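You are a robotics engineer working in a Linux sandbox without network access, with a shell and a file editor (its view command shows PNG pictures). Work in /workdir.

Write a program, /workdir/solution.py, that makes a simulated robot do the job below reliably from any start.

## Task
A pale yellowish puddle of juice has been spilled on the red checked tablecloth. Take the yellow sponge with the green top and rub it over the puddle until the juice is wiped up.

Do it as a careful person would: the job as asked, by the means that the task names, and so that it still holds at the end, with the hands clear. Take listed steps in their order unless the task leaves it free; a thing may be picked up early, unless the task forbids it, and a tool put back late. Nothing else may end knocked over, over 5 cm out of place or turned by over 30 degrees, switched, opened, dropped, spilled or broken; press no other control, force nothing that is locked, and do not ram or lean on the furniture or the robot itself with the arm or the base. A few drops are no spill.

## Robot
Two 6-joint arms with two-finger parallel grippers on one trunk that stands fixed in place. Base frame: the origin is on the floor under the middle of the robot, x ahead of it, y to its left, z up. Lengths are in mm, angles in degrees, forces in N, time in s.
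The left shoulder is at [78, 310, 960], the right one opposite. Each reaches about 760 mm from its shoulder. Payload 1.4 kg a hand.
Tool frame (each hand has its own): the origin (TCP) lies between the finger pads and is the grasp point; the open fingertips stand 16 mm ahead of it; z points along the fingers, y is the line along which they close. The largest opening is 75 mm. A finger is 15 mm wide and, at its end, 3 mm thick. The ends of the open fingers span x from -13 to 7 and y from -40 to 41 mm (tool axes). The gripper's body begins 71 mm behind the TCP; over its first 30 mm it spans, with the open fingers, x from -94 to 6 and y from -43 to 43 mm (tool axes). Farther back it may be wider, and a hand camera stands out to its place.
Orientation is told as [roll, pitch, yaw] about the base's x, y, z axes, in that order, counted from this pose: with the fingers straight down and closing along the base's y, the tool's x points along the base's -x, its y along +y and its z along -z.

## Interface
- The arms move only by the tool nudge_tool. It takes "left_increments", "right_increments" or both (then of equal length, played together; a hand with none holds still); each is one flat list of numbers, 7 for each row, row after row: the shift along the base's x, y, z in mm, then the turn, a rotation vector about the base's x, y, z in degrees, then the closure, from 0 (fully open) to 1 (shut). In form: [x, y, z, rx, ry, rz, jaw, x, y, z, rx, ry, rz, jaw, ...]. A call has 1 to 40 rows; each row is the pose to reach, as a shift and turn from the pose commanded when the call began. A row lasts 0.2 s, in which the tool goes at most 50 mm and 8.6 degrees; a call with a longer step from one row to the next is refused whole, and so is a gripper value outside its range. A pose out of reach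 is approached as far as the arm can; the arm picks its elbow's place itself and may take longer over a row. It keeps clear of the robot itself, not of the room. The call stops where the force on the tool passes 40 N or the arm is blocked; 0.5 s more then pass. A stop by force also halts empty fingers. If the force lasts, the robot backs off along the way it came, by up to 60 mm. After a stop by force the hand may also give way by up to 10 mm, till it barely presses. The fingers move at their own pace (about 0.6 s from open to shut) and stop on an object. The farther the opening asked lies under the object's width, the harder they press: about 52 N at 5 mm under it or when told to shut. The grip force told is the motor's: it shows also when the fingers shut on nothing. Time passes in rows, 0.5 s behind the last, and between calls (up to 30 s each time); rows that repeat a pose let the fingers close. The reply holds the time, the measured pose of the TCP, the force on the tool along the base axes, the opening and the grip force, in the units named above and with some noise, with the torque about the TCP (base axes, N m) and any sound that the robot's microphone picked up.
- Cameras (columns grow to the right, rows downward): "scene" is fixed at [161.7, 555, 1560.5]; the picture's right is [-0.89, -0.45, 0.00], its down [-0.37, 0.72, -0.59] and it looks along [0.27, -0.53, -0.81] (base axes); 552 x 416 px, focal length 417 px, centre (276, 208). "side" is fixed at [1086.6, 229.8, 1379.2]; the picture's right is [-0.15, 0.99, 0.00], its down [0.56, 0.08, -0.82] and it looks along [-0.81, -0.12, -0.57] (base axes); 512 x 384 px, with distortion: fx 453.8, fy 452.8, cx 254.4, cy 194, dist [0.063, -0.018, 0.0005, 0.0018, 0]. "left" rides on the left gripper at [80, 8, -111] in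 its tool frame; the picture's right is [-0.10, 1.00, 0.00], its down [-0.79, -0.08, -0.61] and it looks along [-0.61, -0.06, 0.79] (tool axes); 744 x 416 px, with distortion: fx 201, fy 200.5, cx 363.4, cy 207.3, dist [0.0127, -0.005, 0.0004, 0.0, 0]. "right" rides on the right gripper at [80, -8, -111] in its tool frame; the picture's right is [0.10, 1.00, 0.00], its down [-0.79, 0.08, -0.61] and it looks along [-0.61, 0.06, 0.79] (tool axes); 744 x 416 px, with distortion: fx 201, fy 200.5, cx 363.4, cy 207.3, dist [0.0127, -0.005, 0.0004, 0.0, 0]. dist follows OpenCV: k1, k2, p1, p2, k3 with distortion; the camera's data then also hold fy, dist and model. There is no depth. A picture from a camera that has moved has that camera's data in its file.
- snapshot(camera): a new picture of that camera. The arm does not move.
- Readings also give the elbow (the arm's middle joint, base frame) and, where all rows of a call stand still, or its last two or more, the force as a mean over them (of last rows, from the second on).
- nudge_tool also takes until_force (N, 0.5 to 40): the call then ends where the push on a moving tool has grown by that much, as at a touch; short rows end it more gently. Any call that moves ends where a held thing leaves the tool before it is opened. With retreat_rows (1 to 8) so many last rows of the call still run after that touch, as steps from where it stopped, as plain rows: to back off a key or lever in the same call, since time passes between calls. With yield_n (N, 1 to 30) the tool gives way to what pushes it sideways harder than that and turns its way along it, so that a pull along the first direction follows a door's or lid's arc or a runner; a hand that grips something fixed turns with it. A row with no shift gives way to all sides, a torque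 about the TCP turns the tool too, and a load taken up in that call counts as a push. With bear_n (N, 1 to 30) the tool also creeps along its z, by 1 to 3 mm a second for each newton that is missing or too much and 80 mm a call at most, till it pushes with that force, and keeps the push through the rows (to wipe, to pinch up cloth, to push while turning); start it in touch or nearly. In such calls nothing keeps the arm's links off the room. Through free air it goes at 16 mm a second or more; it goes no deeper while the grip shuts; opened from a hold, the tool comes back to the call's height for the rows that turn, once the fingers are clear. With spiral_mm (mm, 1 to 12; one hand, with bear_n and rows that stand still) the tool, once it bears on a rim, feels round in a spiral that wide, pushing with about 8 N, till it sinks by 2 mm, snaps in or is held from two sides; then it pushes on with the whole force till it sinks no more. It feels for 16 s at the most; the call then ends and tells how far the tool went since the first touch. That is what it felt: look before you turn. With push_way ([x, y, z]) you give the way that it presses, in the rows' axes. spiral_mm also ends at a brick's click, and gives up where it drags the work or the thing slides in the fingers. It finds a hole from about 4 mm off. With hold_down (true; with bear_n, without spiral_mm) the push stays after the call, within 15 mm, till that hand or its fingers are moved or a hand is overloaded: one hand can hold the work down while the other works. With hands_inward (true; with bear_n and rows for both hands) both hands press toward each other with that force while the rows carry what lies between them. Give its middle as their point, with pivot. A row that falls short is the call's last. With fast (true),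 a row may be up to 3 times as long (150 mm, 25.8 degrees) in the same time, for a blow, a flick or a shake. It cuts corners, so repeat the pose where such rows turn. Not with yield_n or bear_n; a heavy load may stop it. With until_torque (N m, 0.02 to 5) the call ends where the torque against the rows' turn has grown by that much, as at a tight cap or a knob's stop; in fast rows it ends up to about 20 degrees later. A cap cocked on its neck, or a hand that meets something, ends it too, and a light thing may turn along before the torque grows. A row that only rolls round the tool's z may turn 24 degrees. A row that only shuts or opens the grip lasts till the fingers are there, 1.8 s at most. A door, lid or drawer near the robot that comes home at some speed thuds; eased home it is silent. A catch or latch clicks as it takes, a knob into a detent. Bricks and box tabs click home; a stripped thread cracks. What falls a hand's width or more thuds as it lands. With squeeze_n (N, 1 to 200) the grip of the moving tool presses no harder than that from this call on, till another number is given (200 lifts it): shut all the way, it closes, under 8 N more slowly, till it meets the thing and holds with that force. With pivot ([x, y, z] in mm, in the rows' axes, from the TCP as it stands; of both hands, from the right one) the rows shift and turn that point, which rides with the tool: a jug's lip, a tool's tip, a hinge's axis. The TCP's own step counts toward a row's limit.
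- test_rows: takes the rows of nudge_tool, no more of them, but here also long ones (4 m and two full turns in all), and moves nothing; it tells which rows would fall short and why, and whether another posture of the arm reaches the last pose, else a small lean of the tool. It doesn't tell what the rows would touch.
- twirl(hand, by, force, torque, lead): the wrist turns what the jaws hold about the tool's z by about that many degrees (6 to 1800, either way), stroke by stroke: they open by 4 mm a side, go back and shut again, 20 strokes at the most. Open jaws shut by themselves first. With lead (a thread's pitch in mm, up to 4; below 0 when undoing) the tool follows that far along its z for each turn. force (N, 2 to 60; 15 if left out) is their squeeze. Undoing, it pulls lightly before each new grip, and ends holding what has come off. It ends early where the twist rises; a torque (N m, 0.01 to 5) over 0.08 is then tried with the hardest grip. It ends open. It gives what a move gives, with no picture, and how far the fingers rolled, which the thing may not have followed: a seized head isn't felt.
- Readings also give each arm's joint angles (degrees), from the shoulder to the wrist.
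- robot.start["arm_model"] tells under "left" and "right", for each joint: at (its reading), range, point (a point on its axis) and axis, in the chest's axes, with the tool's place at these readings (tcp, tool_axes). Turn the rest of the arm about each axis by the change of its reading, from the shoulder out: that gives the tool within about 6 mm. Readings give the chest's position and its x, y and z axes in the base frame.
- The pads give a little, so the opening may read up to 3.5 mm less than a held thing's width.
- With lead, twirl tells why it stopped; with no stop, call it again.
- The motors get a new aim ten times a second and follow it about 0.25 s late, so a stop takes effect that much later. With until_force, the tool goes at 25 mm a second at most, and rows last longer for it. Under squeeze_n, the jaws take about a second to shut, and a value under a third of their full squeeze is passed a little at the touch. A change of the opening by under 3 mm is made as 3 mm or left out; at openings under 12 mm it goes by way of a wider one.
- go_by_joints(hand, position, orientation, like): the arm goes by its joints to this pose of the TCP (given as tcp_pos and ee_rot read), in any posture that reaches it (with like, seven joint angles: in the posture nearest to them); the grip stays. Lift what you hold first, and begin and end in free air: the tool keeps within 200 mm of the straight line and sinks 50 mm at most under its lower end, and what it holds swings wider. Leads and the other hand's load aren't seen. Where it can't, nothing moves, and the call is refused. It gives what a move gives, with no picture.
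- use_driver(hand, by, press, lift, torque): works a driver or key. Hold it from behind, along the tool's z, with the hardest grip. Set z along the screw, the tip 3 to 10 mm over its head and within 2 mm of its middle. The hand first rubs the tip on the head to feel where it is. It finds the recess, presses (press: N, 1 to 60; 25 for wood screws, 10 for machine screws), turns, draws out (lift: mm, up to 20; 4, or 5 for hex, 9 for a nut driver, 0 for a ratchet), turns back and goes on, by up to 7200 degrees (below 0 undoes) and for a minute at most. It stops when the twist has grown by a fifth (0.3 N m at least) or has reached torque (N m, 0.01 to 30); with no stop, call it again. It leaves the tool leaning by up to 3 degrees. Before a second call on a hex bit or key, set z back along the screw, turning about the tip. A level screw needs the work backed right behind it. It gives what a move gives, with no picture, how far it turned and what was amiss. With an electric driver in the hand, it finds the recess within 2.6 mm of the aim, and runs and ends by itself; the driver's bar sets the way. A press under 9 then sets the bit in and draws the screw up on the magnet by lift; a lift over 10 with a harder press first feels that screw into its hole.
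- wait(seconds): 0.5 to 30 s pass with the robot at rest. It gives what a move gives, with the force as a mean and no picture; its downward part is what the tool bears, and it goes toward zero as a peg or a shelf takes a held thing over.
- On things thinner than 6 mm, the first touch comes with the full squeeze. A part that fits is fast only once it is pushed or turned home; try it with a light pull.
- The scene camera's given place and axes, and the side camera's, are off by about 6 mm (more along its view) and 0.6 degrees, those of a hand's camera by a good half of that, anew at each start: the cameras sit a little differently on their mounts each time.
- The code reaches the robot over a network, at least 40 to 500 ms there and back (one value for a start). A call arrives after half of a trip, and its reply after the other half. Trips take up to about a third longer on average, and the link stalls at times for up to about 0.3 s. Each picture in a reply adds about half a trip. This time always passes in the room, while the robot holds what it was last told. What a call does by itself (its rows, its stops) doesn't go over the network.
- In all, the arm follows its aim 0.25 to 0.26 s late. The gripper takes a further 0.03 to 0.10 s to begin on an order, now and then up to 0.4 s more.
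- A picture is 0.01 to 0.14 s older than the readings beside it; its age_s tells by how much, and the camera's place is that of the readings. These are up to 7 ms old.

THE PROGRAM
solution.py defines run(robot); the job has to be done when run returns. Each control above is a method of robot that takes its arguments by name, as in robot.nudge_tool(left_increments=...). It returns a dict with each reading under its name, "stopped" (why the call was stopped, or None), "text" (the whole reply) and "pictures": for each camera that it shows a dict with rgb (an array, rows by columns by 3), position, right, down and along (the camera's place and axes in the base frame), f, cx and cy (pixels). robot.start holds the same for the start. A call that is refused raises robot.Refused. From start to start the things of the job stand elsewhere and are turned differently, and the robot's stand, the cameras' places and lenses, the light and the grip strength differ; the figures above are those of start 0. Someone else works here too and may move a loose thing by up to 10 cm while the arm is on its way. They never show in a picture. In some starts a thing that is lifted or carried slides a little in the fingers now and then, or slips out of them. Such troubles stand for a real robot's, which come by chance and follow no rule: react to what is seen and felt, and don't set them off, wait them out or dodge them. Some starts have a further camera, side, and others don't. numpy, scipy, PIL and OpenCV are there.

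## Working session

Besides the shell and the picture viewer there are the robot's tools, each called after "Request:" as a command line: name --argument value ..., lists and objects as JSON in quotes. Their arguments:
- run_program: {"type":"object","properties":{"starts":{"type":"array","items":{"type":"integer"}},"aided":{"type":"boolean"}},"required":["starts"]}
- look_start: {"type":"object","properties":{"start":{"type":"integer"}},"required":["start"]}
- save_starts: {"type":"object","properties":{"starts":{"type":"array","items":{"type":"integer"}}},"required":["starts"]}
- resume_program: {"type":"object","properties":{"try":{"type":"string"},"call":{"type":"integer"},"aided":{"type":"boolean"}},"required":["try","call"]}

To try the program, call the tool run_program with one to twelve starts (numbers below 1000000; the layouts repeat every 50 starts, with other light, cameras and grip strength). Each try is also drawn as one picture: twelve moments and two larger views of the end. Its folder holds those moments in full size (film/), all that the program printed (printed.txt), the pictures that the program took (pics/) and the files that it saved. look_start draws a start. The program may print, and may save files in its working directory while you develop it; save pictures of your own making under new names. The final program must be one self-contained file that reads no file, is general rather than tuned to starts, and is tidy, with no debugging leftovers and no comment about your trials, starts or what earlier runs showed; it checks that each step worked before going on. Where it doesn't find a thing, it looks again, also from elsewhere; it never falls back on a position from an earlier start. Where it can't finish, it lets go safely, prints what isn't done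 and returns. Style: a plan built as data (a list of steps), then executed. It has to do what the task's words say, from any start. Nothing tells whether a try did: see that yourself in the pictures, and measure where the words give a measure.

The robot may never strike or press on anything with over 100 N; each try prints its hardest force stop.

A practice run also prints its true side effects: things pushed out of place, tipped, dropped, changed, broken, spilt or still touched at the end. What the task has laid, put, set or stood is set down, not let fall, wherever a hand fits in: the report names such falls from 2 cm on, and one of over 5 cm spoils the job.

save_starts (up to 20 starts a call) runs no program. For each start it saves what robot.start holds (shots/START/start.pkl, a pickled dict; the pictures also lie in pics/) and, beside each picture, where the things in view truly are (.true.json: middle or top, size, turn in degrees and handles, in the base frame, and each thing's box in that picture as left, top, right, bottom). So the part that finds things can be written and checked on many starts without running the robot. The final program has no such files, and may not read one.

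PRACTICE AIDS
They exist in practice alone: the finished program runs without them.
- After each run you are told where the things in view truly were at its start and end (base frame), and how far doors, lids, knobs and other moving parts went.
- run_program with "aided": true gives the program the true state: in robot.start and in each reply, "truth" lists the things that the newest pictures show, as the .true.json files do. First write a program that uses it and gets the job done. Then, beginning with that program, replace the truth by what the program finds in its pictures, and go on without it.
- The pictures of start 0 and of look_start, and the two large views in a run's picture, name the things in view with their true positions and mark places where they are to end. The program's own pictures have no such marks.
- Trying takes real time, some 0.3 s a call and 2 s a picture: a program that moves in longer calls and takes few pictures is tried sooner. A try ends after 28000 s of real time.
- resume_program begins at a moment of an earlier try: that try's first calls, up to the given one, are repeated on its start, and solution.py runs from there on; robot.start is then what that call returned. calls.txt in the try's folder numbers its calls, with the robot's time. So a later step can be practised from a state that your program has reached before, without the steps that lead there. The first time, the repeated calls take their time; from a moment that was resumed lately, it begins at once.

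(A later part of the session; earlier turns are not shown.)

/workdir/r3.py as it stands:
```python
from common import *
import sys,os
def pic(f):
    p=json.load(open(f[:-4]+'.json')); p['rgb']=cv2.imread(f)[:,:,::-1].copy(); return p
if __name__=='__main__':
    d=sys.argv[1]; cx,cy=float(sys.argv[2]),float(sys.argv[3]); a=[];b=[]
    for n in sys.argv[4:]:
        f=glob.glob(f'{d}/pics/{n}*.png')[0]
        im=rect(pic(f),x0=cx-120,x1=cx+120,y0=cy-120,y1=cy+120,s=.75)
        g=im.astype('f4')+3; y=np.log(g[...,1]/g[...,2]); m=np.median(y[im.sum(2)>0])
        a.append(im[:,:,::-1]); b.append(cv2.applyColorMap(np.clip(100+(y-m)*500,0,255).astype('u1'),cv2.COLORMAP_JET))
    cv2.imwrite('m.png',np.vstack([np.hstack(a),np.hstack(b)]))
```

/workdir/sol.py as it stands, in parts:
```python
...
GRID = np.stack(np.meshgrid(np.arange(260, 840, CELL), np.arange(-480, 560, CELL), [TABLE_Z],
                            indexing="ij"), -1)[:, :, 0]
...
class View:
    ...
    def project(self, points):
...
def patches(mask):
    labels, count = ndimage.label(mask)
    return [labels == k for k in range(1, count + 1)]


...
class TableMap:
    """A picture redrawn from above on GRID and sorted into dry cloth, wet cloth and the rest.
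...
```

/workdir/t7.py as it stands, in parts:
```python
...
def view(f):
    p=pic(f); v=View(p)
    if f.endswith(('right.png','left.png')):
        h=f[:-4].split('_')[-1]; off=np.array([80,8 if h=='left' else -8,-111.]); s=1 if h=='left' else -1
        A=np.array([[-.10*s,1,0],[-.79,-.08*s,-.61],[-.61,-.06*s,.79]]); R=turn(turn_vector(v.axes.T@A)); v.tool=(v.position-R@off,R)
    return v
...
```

View /workdir/m12.png

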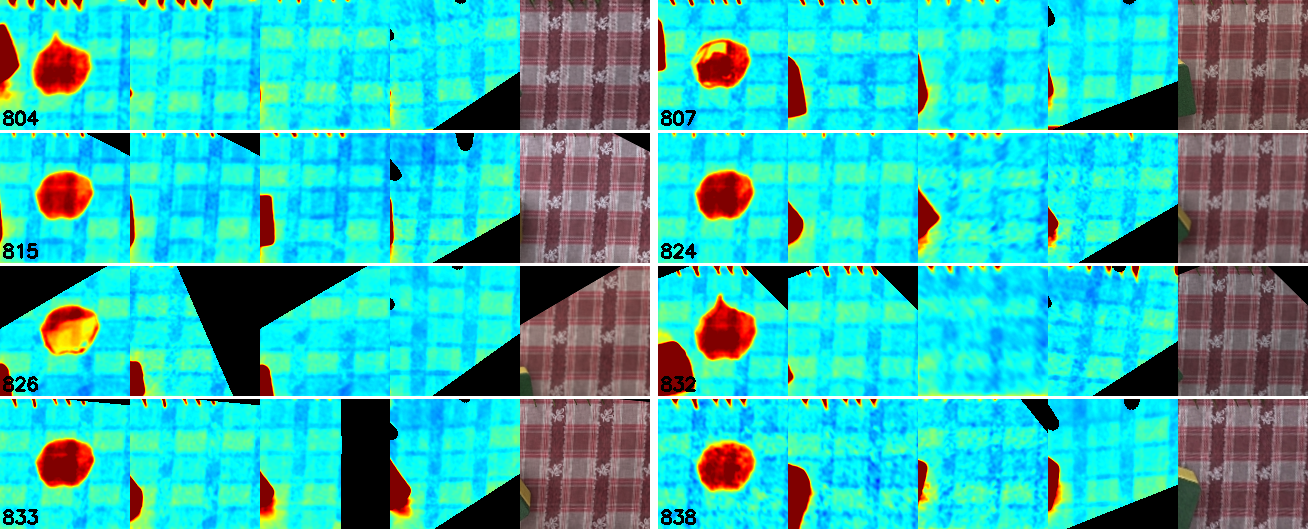

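View /workdir/m14.png

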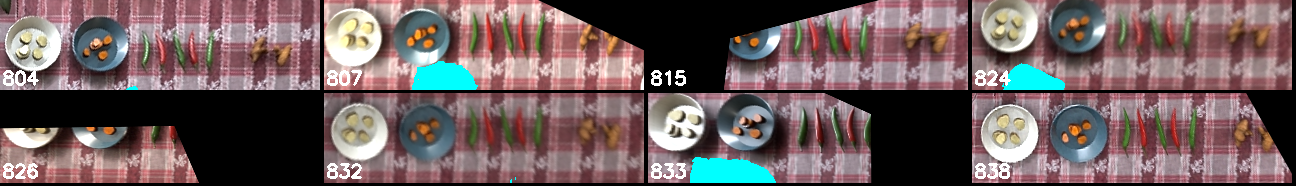

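Request:
run_program --starts '[40,41,42,43,44,45,46,47,48,49]'

```text
start 40: the program ran to its end; ended at 109 s after 70 calls; force stops 0; side effects: none; picture: runs/052_start40/film.png
truly, at the start (base frame, mm): sponge middle [481.0, 83.0, 776.0]; ginger slice middle [699.0, 169.0, 768.0], turned -20.0 degrees; ginger slice middle [704.0, 197.0, 773.0], turned -170.0 degrees; ginger slice middle [702.0, 198.0, 768.0], turned -90.0 degrees; turmeric slice middle [702.0, 70.0, 768.0], turned 120.0 degrees; white saucer middle [715.0, 180.0, 769.0], turned -90.0 degrees; turmeric slice middle [697.0, 36.0, 767.0], turned 50.0 degrees; candle middle [690.0, 315.0, 782.0], turned -90.0 degrees; ginger slice middle [727.0, 159.0, 767.0], turned 50.0 degrees; turmeric slice middle [719.0, 53.0, 773.0], turned -170.0 degrees; blue saucer middle [715.0, 45.0, 769.0], turned -90.0 degrees; turmeric slice middle [718.0, 50.0, 768.0], turned -90.0 degrees; ginger slice middle [733.0, 190.0, 768.0], turned 120.0 degrees; turmeric slice middle [726.0, 28.0, 769.0], turned -20.0 degrees; chilli middle [709.0, -53.0, 764.0], turned -90.0 degrees
truly, at the end (base frame, mm): sponge middle [479.0, 81.0, 776.0]; white lid middle [705.0, -435.0, 875.0], turned -90.0 degrees; empty jar middle [705.0, -435.0, 819.0], turned -90.0 degrees; turmeric root middle [698.0, -331.0, 768.0], turned -90.0 degrees
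Done: the juice is wiped up and the sponge is laid down

start 41: the program ran to its end; ended at 241 s after 133 calls; force stops 0; side effects: none; picture: runs/052_start41/film.png
truly, at the start (base frame, mm): sponge middle [528.0, 164.0, 776.0]; lemon wedge middle [721.0, 531.0, 770.0], turned -85.0 degrees; lemon wedge middle [722.0, 577.0, 770.0], turned -98.0 degrees
truly, at the end (base frame, mm): sponge middle [520.0, 167.0, 776.0]; white lid middle [705.0, -435.0, 875.0], turned -90.0 degrees; empty jar middle [705.0, -435.0, 819.0], turned -90.0 degrees; turmeric root middle [698.0, -331.0, 768.0], turned -90.0 degrees
Done: the juice is wiped up and the sponge is laid down

start 42: the program ran to its end; ended at 256 s after 136 calls; force stops 0; side effects: none; picture: runs/052_start42/film.png
truly, at the start (base frame, mm): sponge middle [610.0, 23.0, 776.0]; chilli middle [758.0, -185.0, 763.0], turned -89.0 degrees; chilli middle [759.0, -152.0, 764.0], turned -90.0 degrees; chilli middle [759.0, -123.0, 763.0], turned -95.0 degrees; chilli middle [758.0, -84.0, 763.0], turned -93.0 degrees
truly, at the end (base frame, mm): sponge middle [608.0, 19.0, 776.0]
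Done: the juice is wiped up and the sponge is laid down

start 43: the program ran to its end; ended at 195 s after 134 calls; force stops 0; side effects: none; picture: runs/052_start43/film.png
truly, at the start (base frame, mm): sponge middle [559.0, -4.0, 776.0]; turmeric slice middle [697.0, 36.0, 767.0], turned 50.0 degrees; turmeric slice middle [702.0, 70.0, 768.0], turned 120.0 degrees; ginger slice middle [699.0, 169.0, 768.0], turned -20.0 degrees; turmeric slice middle [719.0, 53.0, 773.0], turned -170.0 degrees; blue saucer middle [715.0, 45.0, 769.0], turned -90.0 degrees; turmeric slice middle [718.0, 50.0, 768.0], turned -90.0 degrees; ginger slice middle [704.0, 197.0, 773.0], turned -170.0 degrees; ginger slice middle [702.0, 198.0, 768.0], turned -90.0 degrees; chilli middle [709.0, -53.0, 764.0], turned -90.0 degrees; turmeric slice middle [726.0, 28.0, 769.0], turned -20.0 degrees; white saucer middle [715.0, 180.0, 769.0], turned -90.0 degrees
truly, at the end (base frame, mm): sponge middle [555.0, -4.0, 776.0]; white lid middle [705.0, -435.0, 875.0], turned -90.0 degrees; empty jar middle [705.0, -435.0, 819.0], turned -90.0 degrees; turmeric root middle [698.0, -331.0, 768.0], turned -90.0 degrees
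Done: the juice is wiped up and the sponge is laid down

start 44: the program ran to its end; ended at 198 s after 130 calls; force stops 0; side effects: none; picture: runs/052_start44/film.png
truly, at the start (base frame, mm): sponge middle [622.0, 288.0, 776.0]
truly, at the end (base frame, mm): sponge middle [575.0, 71.0, 776.0]
Setback: some juice is left
Setback: the sponge cannot be brought to the juice
Setback: the sponge cannot be brought to the juice
Setback: the sponge cannot be brought to the juice
Setback: the sponge cannot be brought to the juice
Setback: the sponge cannot be brought to the juice
Setback: the sponge cannot be brought to the juice
Setback: the sponge cannot be brought to the juice
Setback: the sponge cannot be brought to the juice
Setback: the sponge cannot be brought to the juice
Setback: the sponge cannot be brought to the juice
Setback: the sponge cannot be brought to the juice
Setback: the sponge cannot be brought to the juice
Setback: the sponge cannot be brought to the juice
Not done: the juice is not all wiped up; the sponge is not back in its place

start 45: the program ran to its end; ended at 131 s after 74 calls; force stops 0; side effects: none; picture: runs/052_start45/film.png
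truly, at the start (base frame, mm): sponge middle [529.0, 48.0, 776.0]; ginger slice middle [699.0, 219.0, 768.0], turned -20.0 degrees; turmeric slice middle [702.0, 120.0, 768.0], turned 120.0 degrees; turmeric slice middle [697.0, 86.0, 767.0], turned 50.0 degrees; ginger slice middle [704.0, 247.0, 773.0], turned -170.0 degrees; ginger slice middle [702.0, 248.0, 768.0], turned -90.0 degrees; white saucer middle [715.0, 230.0, 769.0], turned -90.0 degrees; turmeric slice middle [719.0, 103.0, 773.0], turned -170.0 degrees; turmeric root middle [698.0, -281.0, 768.0], turned -90.0 degrees; blue saucer middle [715.0, 95.0, 769.0], turned -90.0 degrees; turmeric slice middle [718.0, 100.0, 768.0], turned -90.0 degrees; turmeric root middle [709.0, -234.0, 768.0], turned -90.0 degrees; chilli middle [708.0, -135.0, 763.0], turned -89.0 degrees; white lid middle [705.0, -385.0, 875.0], turned -90.0 degrees; ginger slice middle [727.0, 209.0, 767.0], turned 50.0 degrees; chilli middle [709.0, -101.0, 764.0], turned -90.0 degrees
truly, at the end (base frame, mm): sponge middle [526.0, 43.0, 776.0]; white lid middle [705.0, -385.0, 875.0], turned -90.0 degrees; empty jar middle [705.0, -385.0, 819.0], turned -90.0 degrees
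Done: the juice is wiped up and the sponge is laid down

start 46: the program ran to its end; ended at 196 s after 132 calls; force stops 0; side effects: none; picture: runs/052_start46/film.png
truly, at the start (base frame, mm): sponge middle [548.0, 240.0, 776.0]; chilli middle [708.0, -135.0, 763.0], turned -89.0 degrees; chilli middle [709.0, -101.0, 764.0], turned -90.0 degrees; chilli middle [709.0, -73.0, 763.0], turned -95.0 degrees; chilli middle [708.0, -34.0, 763.0], turned -93.0 degrees; turmeric root middle [709.0, -234.0, 768.0], turned -90.0 degrees
truly, at the end (base frame, mm): sponge middle [539.0, 237.0, 776.0]; empty jar middle [705.0, -385.0, 819.0], turned -90.0 degrees
Done: the juice is wiped up and the sponge is laid down

start 47: the program ran to its end; ended at 128 s after 72 calls; force stops 0; side effects: none; picture: runs/052_start47/film.png
truly, at the start (base frame, mm): sponge middle [438.0, 76.0, 776.0]
truly, at the end (base frame, mm): sponge middle [432.0, 71.0, 776.0]; white lid middle [705.0, -385.0, 875.0], turned -90.0 degrees; empty jar middle [705.0, -385.0, 819.0], turned -90.0 degrees
Done: the juice is wiped up and the sponge is laid down

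start 48: the program ran to its end; ended at 211 s after 133 calls; force stops 0; side effects: none; picture: runs/052_start48/film.png
truly, at the start (base frame, mm): sponge middle [548.0, 212.0, 776.0]
truly, at the end (base frame, mm): sponge middle [544.0, 214.0, 776.0]
Done: the juice is wiped up and the sponge is laid down

start 49: the program ran to its end; ended at 258 s after 131 calls; force stops 0; side effects: none; picture: runs/052_start49/film.png
truly, at the start (base frame, mm): sponge middle [519.0, 134.0, 776.0]; lemon wedge middle [671.0, 531.0, 770.0], turned -85.0 degrees; lemon wedge middle [672.0, 577.0, 770.0], turned -98.0 degrees; chilli middle [658.0, -84.0, 763.0], turned -93.0 degrees; chilli middle [659.0, -123.0, 763.0], turned -95.0 degrees; chilli middle [659.0, -151.0, 764.0], turned -90.0 degrees; chilli middle [659.0, -53.0, 764.0], turned -90.0 degrees; chilli middle [658.0, -185.0, 763.0], turned -89.0 degrees; steel plate middle [690.0, 555.0, 770.0], turned -90.0 degrees; candle middle [640.0, 315.0, 782.0], turned -90.0 degrees; lemon wedge middle [702.0, 531.0, 771.0], turned -88.0 degrees; turmeric slice middle [647.0, 36.0, 767.0], turned 50.0 degrees; lemon wedge middle [703.0, 580.0, 771.0], turned -91.0 degrees; turmeric root middle [659.0, -284.0, 768.0], turned -90.0 degrees; turmeric slice middle [652.0, 70.0, 768.0], turned 120.0 degrees; blue saucer middle [665.0, 45.0, 769.0], turned -90.0 degrees
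truly, at the end (base frame, mm): sponge middle [513.0, 136.0, 776.0]; white lid middle [655.0, -435.0, 875.0], turned -90.0 degrees; empty jar middle [655.0, -435.0, 819.0], turned -90.0 degrees; turmeric root middle [648.0, -331.0, 768.0], turned -90.0 degrees; turmeric root middle [659.0, -284.0, 768.0], turned -90.0 degrees; lemon wedge middle [671.0, 531.0, 770.0], turned -85.0 degrees
Done: the juice is wiped up and the sponge is laid down
```

```bash
cd /workdir && python3 t12.py 052 && cp m.png m12.png; ls runs/052_start44 runs/052_start44/pics | head -120; cat src/c_map.py
```

```text
runs/052_start44:
calls.txt
film
film.png
pics
printed.txt
solution.py

runs/052_start44/pics:
000_left.json
000_left.png
000_right.json
000_right.png
000_scene.json
000_scene.png
000_side.json
000_side.png
003_scene.json
003_scene.png
004_side.json
004_side.png
006_right.json
006_right.png
009_scene.json
009_scene.png
010_side.json
010_side.png
013_left.json
013_left.png
015_left.json
015_left.png
018_left.json
018_left.png
021_left.json
021_left.png
024_left.json
024_left.png
027_left.json
027_left.png
030_left.json
030_left.png
034_left.json
034_left.png
039_left.json
039_left.png
043_left.json
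043_left.png
048_right.json
048_right.png
050_right.json
050_right.png
053_right.json
053_right.png
057_right.json
057_right.png
060_right.json
060_right.png
063_right.json
063_right.png
066_right.json
066_right.png
070_right.json
070_right.png
076_right.json
076_right.png
079_right.json
079_right.png
081_right.json
081_right.png
084_right.json
084_right.png
086_right.json
086_right.png
089_right.json
089_right.png
091_right.json
091_right.png
094_right.json
094_right.png
096_right.json
096_right.png
099_right.json
099_right.png
102_right.json
102_right.png
104_right.json
104_right.png
108_right.json
108_right.png
116_right.json
116_right.png
120_right.json
120_right.png
122_right.json
122_right.png
125_scene.json
125_scene.png
126_side.json
126_side.png
127_scene.json
127_scene.png
128_side.json
128_side.png
129_scene.json
129_scene.png
130_side.json
130_side.png
131_scene.json
131_scene.png
132_side.json
132_side.png
133_scene.json
133_scene.png
134_side.json
134_side.png
135_scene.json
135_scene.png
136_side.json
136_side.png
137_scene.json

def disc(radius):
    size = 2 * int(round(radius / CELL)) + 1
    return cv2.getStructuringElement(cv2.MORPH_ELLIPSE, (size, size))


def grown(mask, radius):
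    return cv2.dilate(mask.astype(np.uint8), disc(radius)) > 0


def shrunk(mask, radius):
    return ~grown(~mask, radius)


def patches(mask):
    labels, count = ndimage.label(mask)
    return [labels == k for k in range(1, count + 1)]


def spread(values):
    return np.ptp(np.percentile(values, [5, 95]))


def clearance(blocked):
    """For each cell, its distance from the nearest blocked one."""
    return ndimage.distance_transform_edt(np.pad(~blocked, 1))[1:-1, 1:-1] * CELL


def at_points(cells, points):
    index = (points[..., :2] - GRID[0, 0, :2]) / CELL
    return ndimage.map_coordinates(cells, np.moveaxis(index, -1, 0), order=0, mode="nearest")


class TableMap:
    """A picture redrawn from above on GRID and sorted into dry cloth, wet cloth and the rest.

    The cloth's greys and reds lie on one line in the plane of log(R/G) and
    log(G/B); juice takes away blue and so lifts a colour off that line.
    specks are the wet cells that stand out from the picture's grain; marks
    are all coloured cells but the sponge's.
    """

    def __init__(self, view):
        pixels = view.project(GRID).astype(np.float32)
        drawn = cv2.remap(cv2.GaussianBlur(view.rgb, (0, 0), 0.6), pixels, None, cv2.INTER_LINEAR)
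        usable = cv2.remap(view.usable().astype(np.uint8), pixels, None, cv2.INTER_NEAREST) > 0
        rays = GRID - view.position
        steep = -rays[..., 2] > 0.25 * np.linalg.norm(rays, axis=-1)
        self.seen = shrunk(usable & steep, 4)
        red, green, blue = cv2.split(np.log(cv2.GaussianBlur(drawn, (0, 0), 1.0) + 4))
        self.shade, self.redness = red, red - green
        reds = self.seen & (self.redness > 0.2) & (self.redness < 0.8)
        if reds.sum() > 200:
            self.tint = self.lift_off_cloth(green - blue, reds)
        else:
            self.tint, self.seen = np.zeros_like(red), np.zeros_like(reds)
        plain = self.seen & (np.abs(self.tint) < DRY_TINT) & (self.redness > -0.04)
        self.cloth = plain & grown(shrunk(plain & (self.redness > 0.25), 2), 36)
        coloured = self.seen & ((self.tint > 0.33) | (self.redness < -0.12) | (self.redness > 1.25))
        coloured = grown(shrunk(coloured, 2), 2)
        self.sponge = np.zeros_like(coloured)
        for patch in patches(grown(coloured, 4)):
            if np.sum(patch & (self.redness < -0.12)) * CELL ** 2 > 0.5 * SPONGE_L * SPONGE_W:
                self.sponge |= patch
        tinted = self.seen & (self.tint > WET_TINT)
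        self.wet = tinted & ~grown(coloured, 8) & ~grown(self.sponge, 10)
        glow = grown(self.sponge, SPONGE_GLOW)
        self.specks = grown(shrunk(self.wet & ~glow, 3), 3)
        self.marks = (coloured & ~self.sponge) | grown(shrunk(tinted & ~glow, 2), 2)

    def lift_off_cloth(self, yellowness, reds):
        """How much yellower each cell is than dry cloth, whose colour is fitted from its red checks on."""
        redness = self.redness
        level = yellowness + 0.16 * redness
        tint = level - np.percentile(level[reds], 6) - 0.015
        x, y = np.moveaxis(GRID[..., :2] - GRID[reds][:, :2].mean(0), -1, 0) / 500
        terms = np.stack([np.ones_like(x), redness, redness ** 2, x, y], -1)
        for limit in (0.045, 0.04, 0.035, 0.035):
            dry = self.seen & (np.abs(tint) < limit) & (redness > 0.06) & (redness < 0.8)
            a, b = terms[dry], level[dry]
            stiffness = np.diag([1e-6, 2e-4, 2e-4, 2e-3, 2e-3]) * (len(a) + 1)
            tint = level - terms @ np.linalg.solve(a.T @ a + stiffness, a.T @ b)
        return tint

    def looks_like_puddle(self, patch):
        """A puddle is roundish and evenly tinted, with cloth round it and the checks showing through."""
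        area, core = patch.sum() * CELL ** 2, shrunk(patch, 4)
        ring = grown(patch, 24) & ~grown(patch, 8) & self.seen
        if not (1800 < area < 25000 and ring.any()):
            return False
        enclosing = 4 * np.pi * np.linalg.eigvalsh(np.cov(GRID[patch][:, :2].T))[-1]
        return (area > 0.38 * enclosing and self.cloth[ring].mean() > 0.66
                and spread(self.tint[core]) < 0.14 and spread(self.redness[core]) > 0.15
                and spread(self.shade[core]) < 0.9
                and abs(np.median(self.shade[core]) - np.median(self.shade[ring])) < 0.35)

    def puddles(self):
        return [patch for patch in patches(grown(shrunk(self.wet, 10), 10)) if self.looks_like_puddle(patch)]


def wet_spots(tables):
    """The specks that are shown by at least as many pictures as show dry cloth all round them."""
    ayes = np.sum([grown(table.specks, 16) for table in tables], axis=0)
    noes = np.sum([shrunk(table.cloth, 16) for table in tables], axis=0)
    return np.any([table.specks for table in tables], axis=0) & (ayes >= noes)
```

View /workdir/m12.png

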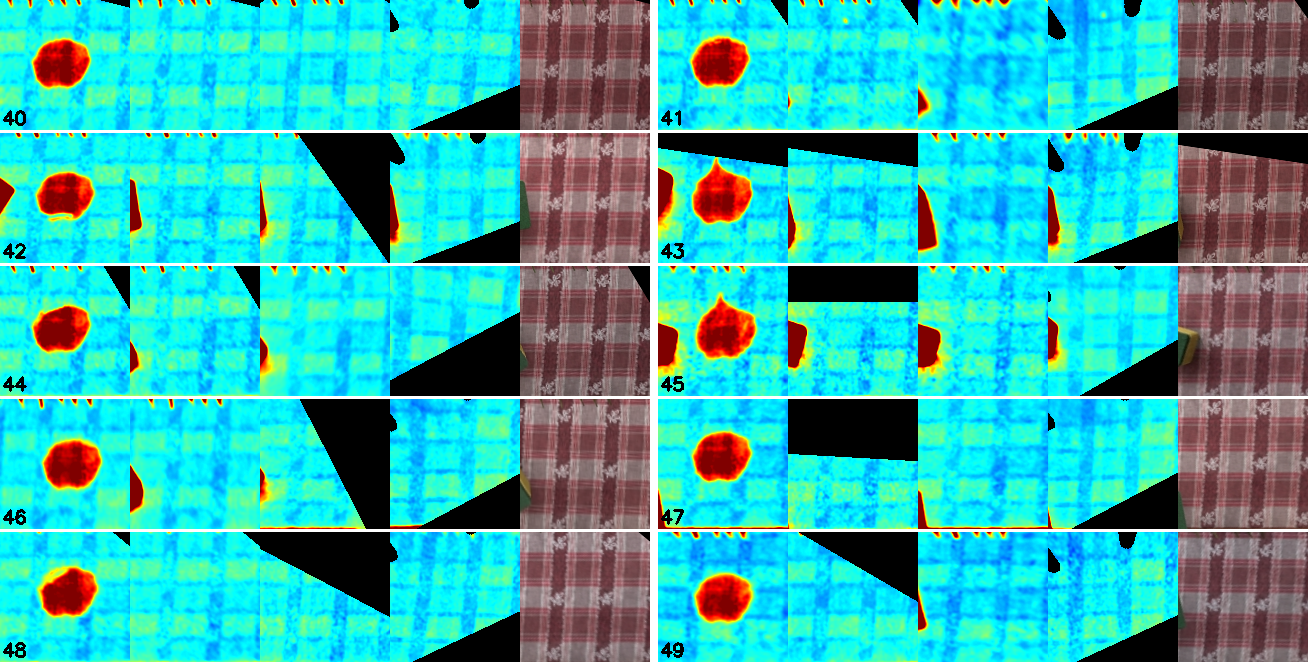

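View /workdir/runs/052_start44/film.png

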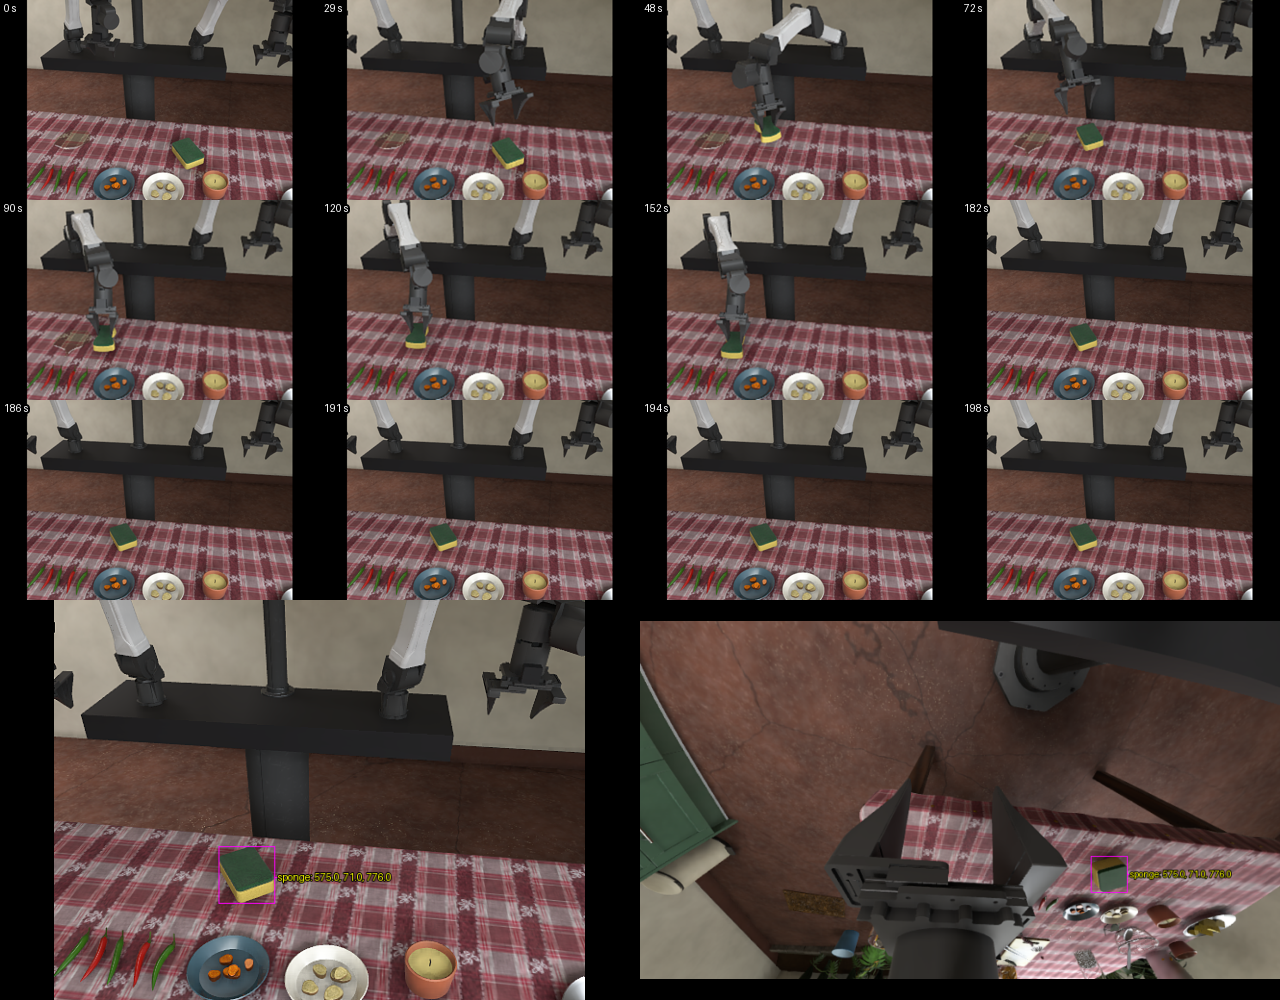

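```bash
cd /workdir && cat t7.py | head -40; cat > t30.py <<'EOF'
from t7 import *
d=sys.argv[1]; names=sys.argv[2:]
tiles=[]
for n in names:
    v=view(f'{d}/pics/{n}.png'); T=TableMap(v)
    raw=cv2.remap(v.rgb,v.project(GRID).astype('f4'),None,1).clip(0,255).astype('u1')[:,:,::-1].copy()
    o=cv2.applyColorMap(np.clip(100+T.tint*1000,0,255).astype('u1'),cv2.COLORMAP_JET); o[~T.seen]=0
    m=raw.copy(); m[T.specks]=(255,255,0); m[T.marks&~T.specks]=(255,0,255)
    sl=np.s_[80:260,100:330]
    tiles.append(np.vstack([x[sl][::-1,::-1] for x in (raw,o,m)]))
    for p in patches(T.specks):
        c=GRID[p].mean(0)
        if 400<c[0]<760 and -260<c[1]<160: print(n,c.round(),p.sum()*4, T.tint[p].mean().round(3))
cv2.imwrite('m.png',np.hstack(tiles))
EOF
python3 t30.py runs/052_start44 003_scene 004_side 006_right 122_right 125_scene 126_side; sed -n 100,135p runs/052_start44/calls.txt | cut -c1-120
```

```text
# rectified views + tint + specks for the checks of a run
from r3 import *
import sol,re
from sol import *
def view(f):
    p=pic(f); v=View(p)
    if f.endswith(('right.png','left.png')):
        h=f[:-4].split('_')[-1]; off=np.array([80,8 if h=='left' else -8,-111.]); s=1 if h=='left' else -1
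        A=np.array([[-.10*s,1,0],[-.79,-.08*s,-.61],[-.61,-.06*s,.79]]); R=turn(turn_vector(v.axes.T@A)); v.tool=(v.position-R@off,R)
    return v
def tiles(f,c,W=150):
    v=view(f); T=TableMap(v)
    i,j=((np.array(c)-GRID[0,0,:2])/CELL).astype(int); w=W//2; sl=np.s_[max(i-w,0):max(i-w,0)+2*w,j-w:j+w]
    im=cv2.remap(v.rgb,v.project(GRID).astype('f4'),None,1)[sl].clip(0,255).astype('u1')[:,:,::-1].copy()
    t=cv2.applyColorMap(np.clip(100+T.tint[sl]*1000,0,255).astype('u1'),cv2.COLORMAP_JET); t[~T.seen[sl]]=0
    m=im//2; m[T.marks[sl]]=(0,0,255); m[T.specks[sl]]=(0,255,255); m[T.sponge[sl]]=(0,255,0)
    o=cv2.resize(np.vstack([x[::-1,::-1] for x in(im,t,m)]),None,fx=1.4,fy=1.4); cv2.putText(o,f.split('/')[1][3:]+' '+f.split('/')[-1][:-4],(2,12),0,.45,(255,255,255)); return o
def checks(d):
    fs=sorted(glob.glob(d+'/pics/*.png')); out=[]
    calls=[l.split() for l in open(d+'/calls.txt')]
    for k,f in enumerate(fs):
        if f.endswith('right.png') and k>3:
            v=view(f)
            if abs(v.tool[0][2]-868)<22 and v.tool[0][1]<-45 and abs(bearing(v.tool[0]-[60,-300,0])-tool_yaw(v.tool[1]))<4: out.append(k)
    return fs,out
def centre(d):
    return eval(re.search(r'find_puddle -> \(\d+, (\[.*?\])',open(d+'/trace.txt').read()).group(1))[:2]
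if __name__=='__main__':
    rows=[]
    for d in sys.argv[1:]:
        fs,ks=checks(d); c=centre(d); sel=fs[4:ks[0]+1]+[f for k in ks[1:3] for f in fs[k:k+3]]
        r=[tiles(f,c) for f in sel[:9]]; r+=[r[0]*0]*(9-len(r)); rows.append(np.hstack(r))
    cv2.imwrite('m.png',np.vstack(rows))
003_scene [597. -96. 760.] 8272 0.138
004_side [ 592. -105.  760.] 8712 0.134
004_side [ 748. -102.  760.] 1056 0.186
004_side [734. -40. 760.] 472 0.191
006_right [666. -54. 760.] 13676 0.137
126_side [ 747. -102.  760.] 1072 0.184
126_side [749. -38. 760.] 980 0.199
100 177.2 s nudge_tool
101 177.4 s snapshot
102 181.9 s nudge_tool
103 182.3 s snapshot
104 182.7 s snapshot
105 183.2 s snapshot
106 183.6 s snapshot
107 184.9 s snapshot
108 185.2 s snapshot
109 185.9 s snapshot
110 186.3 s snapshot
111 187.0 s snapshot
112 187.4 s snapshot
113 188.3 s snapshot
114 188.7 s snapshot
115 189.4 s snapshot
116 189.8 s snapshot
117 190.5 s snapshot
118 190.9 s snapshot
119 191.7 s snapshot
120 192.1 s snapshot
121 193.0 s snapshot
122 193.3 s snapshot
123 194.1 s snapshot
124 194.5 s snapshot
125 195.2 s snapshot
126 195.6 s snapshot
127 196.3 s snapshot
128 196.7 s snapshot
129 197.5 s snapshot
130 197.8 s snapshot
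```

View /workdir/m.png

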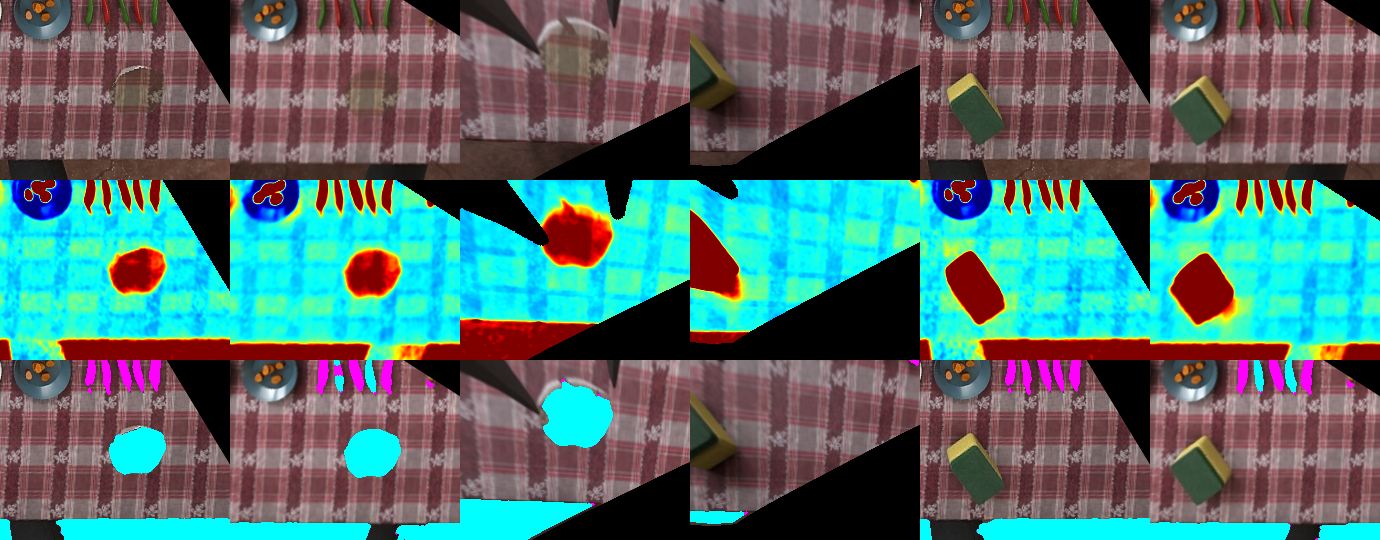

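```bash
cd /workdir && cat src/b_view.py | head -150; cat runs/052_start44/pics/006_right.json; echo; cat runs/052_start44/pics/122_right.json; echo;  cat runs/052_start46/pics/006_right.json; head -12 runs/052_start44/calls.txt; python3 -c "
import cv2,numpy as np
a=[cv2.imread(f'runs/{n}.png') for n in ('052_start44/pics/006_right','052_start44/pics/122_right','052_start46/pics/006_right','052_start44/pics/000_right')]
cv2.imwrite('m.png',np.vstack([np.hstack(a[:2]),np.hstack(a[2:])]))"
```

```text
# ------------------------------------------------------------------ vision

class View:
    """One picture with its camera.

    tool is the pose of the hand that carries the camera; balls, as (centre,
    radius), enclose the arms that may stand in a fixed camera's way.
    """

    def __init__(self, picture, tool=None, balls=()):
        self.rgb = np.asarray(picture["rgb"])[..., :3].astype(np.float32)
        self.position = np.array(picture["position"], float)
        self.axes = np.array([picture[k] for k in ("right", "down", "along")], float)
        self.focal = np.array([picture["f"], picture.get("fy") or picture["f"]], float)
        self.centre = np.array([picture["cx"], picture["cy"]], float)
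        dist = picture.get("dist")
        self.dist = np.zeros(5) if dist is None else np.array(dist, float)
        self.tool = tool
        self.balls = balls

    def ideal(self, points):
        """Distortion-free picture coordinates of points, in focal lengths."""
        local = (np.asarray(points, float) - self.position) @ self.axes.T
        return local[..., :2] / np.maximum(local[..., 2:], 1e-3)

    def project(self, points):
        xy = self.ideal(points)
        x, y = np.moveaxis(np.clip(xy, -2.2, 2.2), -1, 0)
        k1, k2, p1, p2, k3 = self.dist
        r2 = x * x + y * y
        gain = 1 + r2 * (k1 + r2 * (k2 + r2 * k3))
        bent = np.stack([x * gain + 2 * p1 * x * y + p2 * (r2 + 2 * x * x),
                         y * gain + 2 * p2 * x * y + p1 * (r2 + 2 * y * y)], -1)
        return np.where(r2[..., None] < 4.8, bent, 3 * np.clip(xy, -9, 9)) * self.focal + self.centre

    def undistort(self, pixels):
        bent = (np.asarray(pixels, float) - self.centre) / self.focal
        return cv2.undistortPoints(bent.reshape(-1, 1, 2), np.eye(3), self.dist)[:, 0]

    def onto_plane(self, pixels, z):
        xy = self.undistort(pixels)
        rays = np.c_[xy, np.ones(len(xy))] @ self.axes
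        return self.position + rays * (z - self.position[2]) / np.minimum(rays[:, 2:], -1e-3)

    def from_tool(self, points):
        return self.tool[0] + np.asarray(points) @ self.tool[1].T

    def usable(self):
        """Pixels away from the border, from the arms and from the camera's own open gripper."""
        mask = np.zeros(self.rgb.shape[:2], np.uint8)
        mask[2:-2, 2:-2] = 1
        for centre, radius in self.balls:
            depth = (centre - self.position) @ self.axes[2]
            if depth > radius:
                pixel = self.ideal(centre) * self.focal + self.centre
                cv2.circle(mask, [int(value) for value in pixel], int(radius * self.focal[0] / depth), 0, -1)
        if self.tool is not None:
            finger = np.vstack([FINGER_EDGE, FINGER_ROOT])
            for part in (finger, finger * [1, -1, 1], PALM):
                outline = self.project(self.from_tool(part)).round().astype(np.int32)
                cv2.fillPoly(mask, [outline], 0)
                cv2.polylines(mask, [outline], True, 0, 7)
        return mask > 0


def finger_contrast(view, offsets):
    """How well the fingers' outline fits the picture for each shift of the camera on its mount."""
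    shade = np.log(cv2.GaussianBlur(view.rgb[..., 0], (0, 0), 0.8) + 10)
    total = np.zeros(len(offsets))
    for side in (1, -1):
        edge = FINGER_EDGE * [1, side, 1]
        line = np.vstack([np.linspace(a, b, 8, endpoint=False) for a, b in zip(edge, edge[1:])])
        outline = view.project(view.from_tool(line))
        normal = np.gradient(outline, axis=0)[:, ::-1] * [1, -1]
        normal /= np.linalg.norm(normal, axis=1, keepdims=True)
        normal *= np.sign(np.sum(normal * (outline - outline.mean(0))))
        pixels = view.project(view.from_tool(line[None] - offsets[:, None]))
        outside, inside = (ndimage.map_coordinates(shade, (pixels + d * normal).T[::-1], order=1)
                           for d in (1.5, -1.5))
        total += np.tanh((outside - inside) / 0.6).mean(0)
    return total


def mount_offset(views):
    """The hand camera's true place less its given one, in the tool frame."""
    best = np.zeros(3)
    for span, step in ((13.5, 1.5), (1.5, 0.3)):
        ticks = np.arange(-span, span + step / 2, step)
        offsets = best + np.stack(np.meshgrid(ticks, ticks, ticks), -1).reshape(-1, 3)
        score = np.mean([finger_contrast(view, offsets) for view in views], axis=0)
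        best = offsets[np.argmax(score - 6e-4 * np.sum(offsets ** 2, axis=1))]
    return best


# top: middle of the green face; lean: how the picture's level differs from the true one
Sponge = namedtuple("Sponge", "top yaw lean misfit")


def scourer_points(top, yaw, lean):
    """Points whose hull is the sponge's green layer."""
    angles = np.radians(np.arange(0, 360, 22.5) + 11.25)
    way = np.c_[np.cos(angles), np.sin(angles)]
    core = np.sign(way) * (np.array([SPONGE_L, SPONGE_W]) / 2 - SPONGE_CORNER)
    rings = [np.c_[core + way * (SPONGE_CORNER - inset), np.full(len(way), -depth)]
             for inset, depth in ((1.5, 0), (0, 1.5), (0, SCOURER_H))]
    return top + np.vstack(rings) @ (turn([*lean, 0]) @ turn(yaw * UP)).T


def hull_distance(points, corners):
    """Signed distance of picture points from the convex hull of corners."""
    hull = corners[cv2.convexHull(corners.astype(np.float32), returnPoints=False)[:, 0]]
    normal = (np.roll(hull, -1, 0) - hull)[:, ::-1] * [1, -1]
    normal /= np.linalg.norm(normal, axis=1, keepdims=True) + 1e-12
    return np.max(points @ normal.T - np.sum(hull * normal, 1), axis=1)


def fit_sponge(view, outline, guess, yaw):
    """Fit the green layer to outline pixels; a hand camera's height and level are left looser."""
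    seen = view.undistort(outline) * view.focal[0]
    slack = np.array([2.0, 0.1, 0.1] if view.tool is None else [12.0, 4.0, 4.0])
    weight = np.sqrt(40 / len(seen))

    def gaps(x):
        return hull_distance(seen, view.ideal(scourer_points(x[:3], x[3], x[4:])) * view.focal[0])

    def residuals(x):
        gap = gaps(x)
        return np.r_[weight * gap / (1 + gap ** 2) ** 0.25, 0.5 * np.r_[x[2] - guess[2], x[4:]] / slack]

    fits = [least_squares(residuals, np.r_[guess, yaw + quarter, 0, 0], max_nfev=40) for quarter in (0, 90)]
    x = min(fits, key=lambda fit: fit.cost).x
    pixel = np.linalg.norm(x[:3] - view.position) / view.focal[0]
    return Sponge(x[:3], wrap(x[3], 180), x[4:], np.percentile(np.abs(gaps(x)), 85) * pixel)


def sponge_colours(rgb):
    """Masks of the scourer's green and of the foam's yellow."""
    red, green, blue = cv2.split(rgb)
    is_green = (green > 1.08 * red + 1) & (green > blue)
    return is_green, ~is_green & (green > 1.5 * blue + 2) & (red < 1.7 * green)


def find_sponges(view):
    """The green patches on the table that have the sponge's shape and yellow beside them."""
    zoom = 2
    size = np.array(view.rgb.shape[1::-1]) * zoom
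    green, yellow = sponge_colours(cv2.resize(cv2.GaussianBlur(view.rgb, (0, 0), 0.7), tuple(size)))
    green = cv2.morphologyEx(green.astype(np.uint8), cv2.MORPH_OPEN, np.ones((5, 5), np.uint8))
    by_yellow = ndimage.uniform_filter(yellow.astype(np.float32), 11) > 0.15
{"position": [468.6, -161.2, 947.2], "right": [-0.4321, 0.9015, -0.0237], "down": [0.4544, 0.2403, 0.8578], "along": [0.779, 0.3599, -0.5135], "f": 201.0, "cx": 363.4, "cy": 207.3, "fy": 200.5, "dist": [0.0127, -0.005, 0.0004, 0.0, 0], "model": "radial", "age_s": 0.015}
{"position": [489.5, -137.9, 935.3], "right": [-0.4473, 0.8933, -0.0453], "down": [0.2943, 0.1948, 0.9356], "along": [0.8446, 0.4051, -0.35], "f": 201.0, "cx": 363.4, "cy": 207.3, "fy": 200.5, "dist": [0.0127, -0.005, 0.0004, 0.0, 0], "model": "radial", "age_s": 0.039}
{"position": [404.9, -173.2, 944.9], "right": [-0.4552, 0.8901, -0.023], "down": [0.4668, 0.2606, 0.8451], "along": [0.7582, 0.3739, -0.5341], "f": 201.0, "cx": 363.4, "cy": 207.3, "fy": 200.5, "dist": [0.0127, -0.005, 0.0004, 0.0, 0], "model": "radial", "age_s": 0.03}1 1.6 s nudge_tool
2 4.3 s nudge_tool
3 4.5 s snapshot
4 4.8 s snapshot
5 9.4 s nudge_tool
6 9.6 s snapshot
7 13.4 s nudge_tool
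8 13.9 s snapshot
9 14.2 s snapshot
10 28.7 s nudge_tool
11 28.9 s snapshot
12 32.6 s nudge_tool
```

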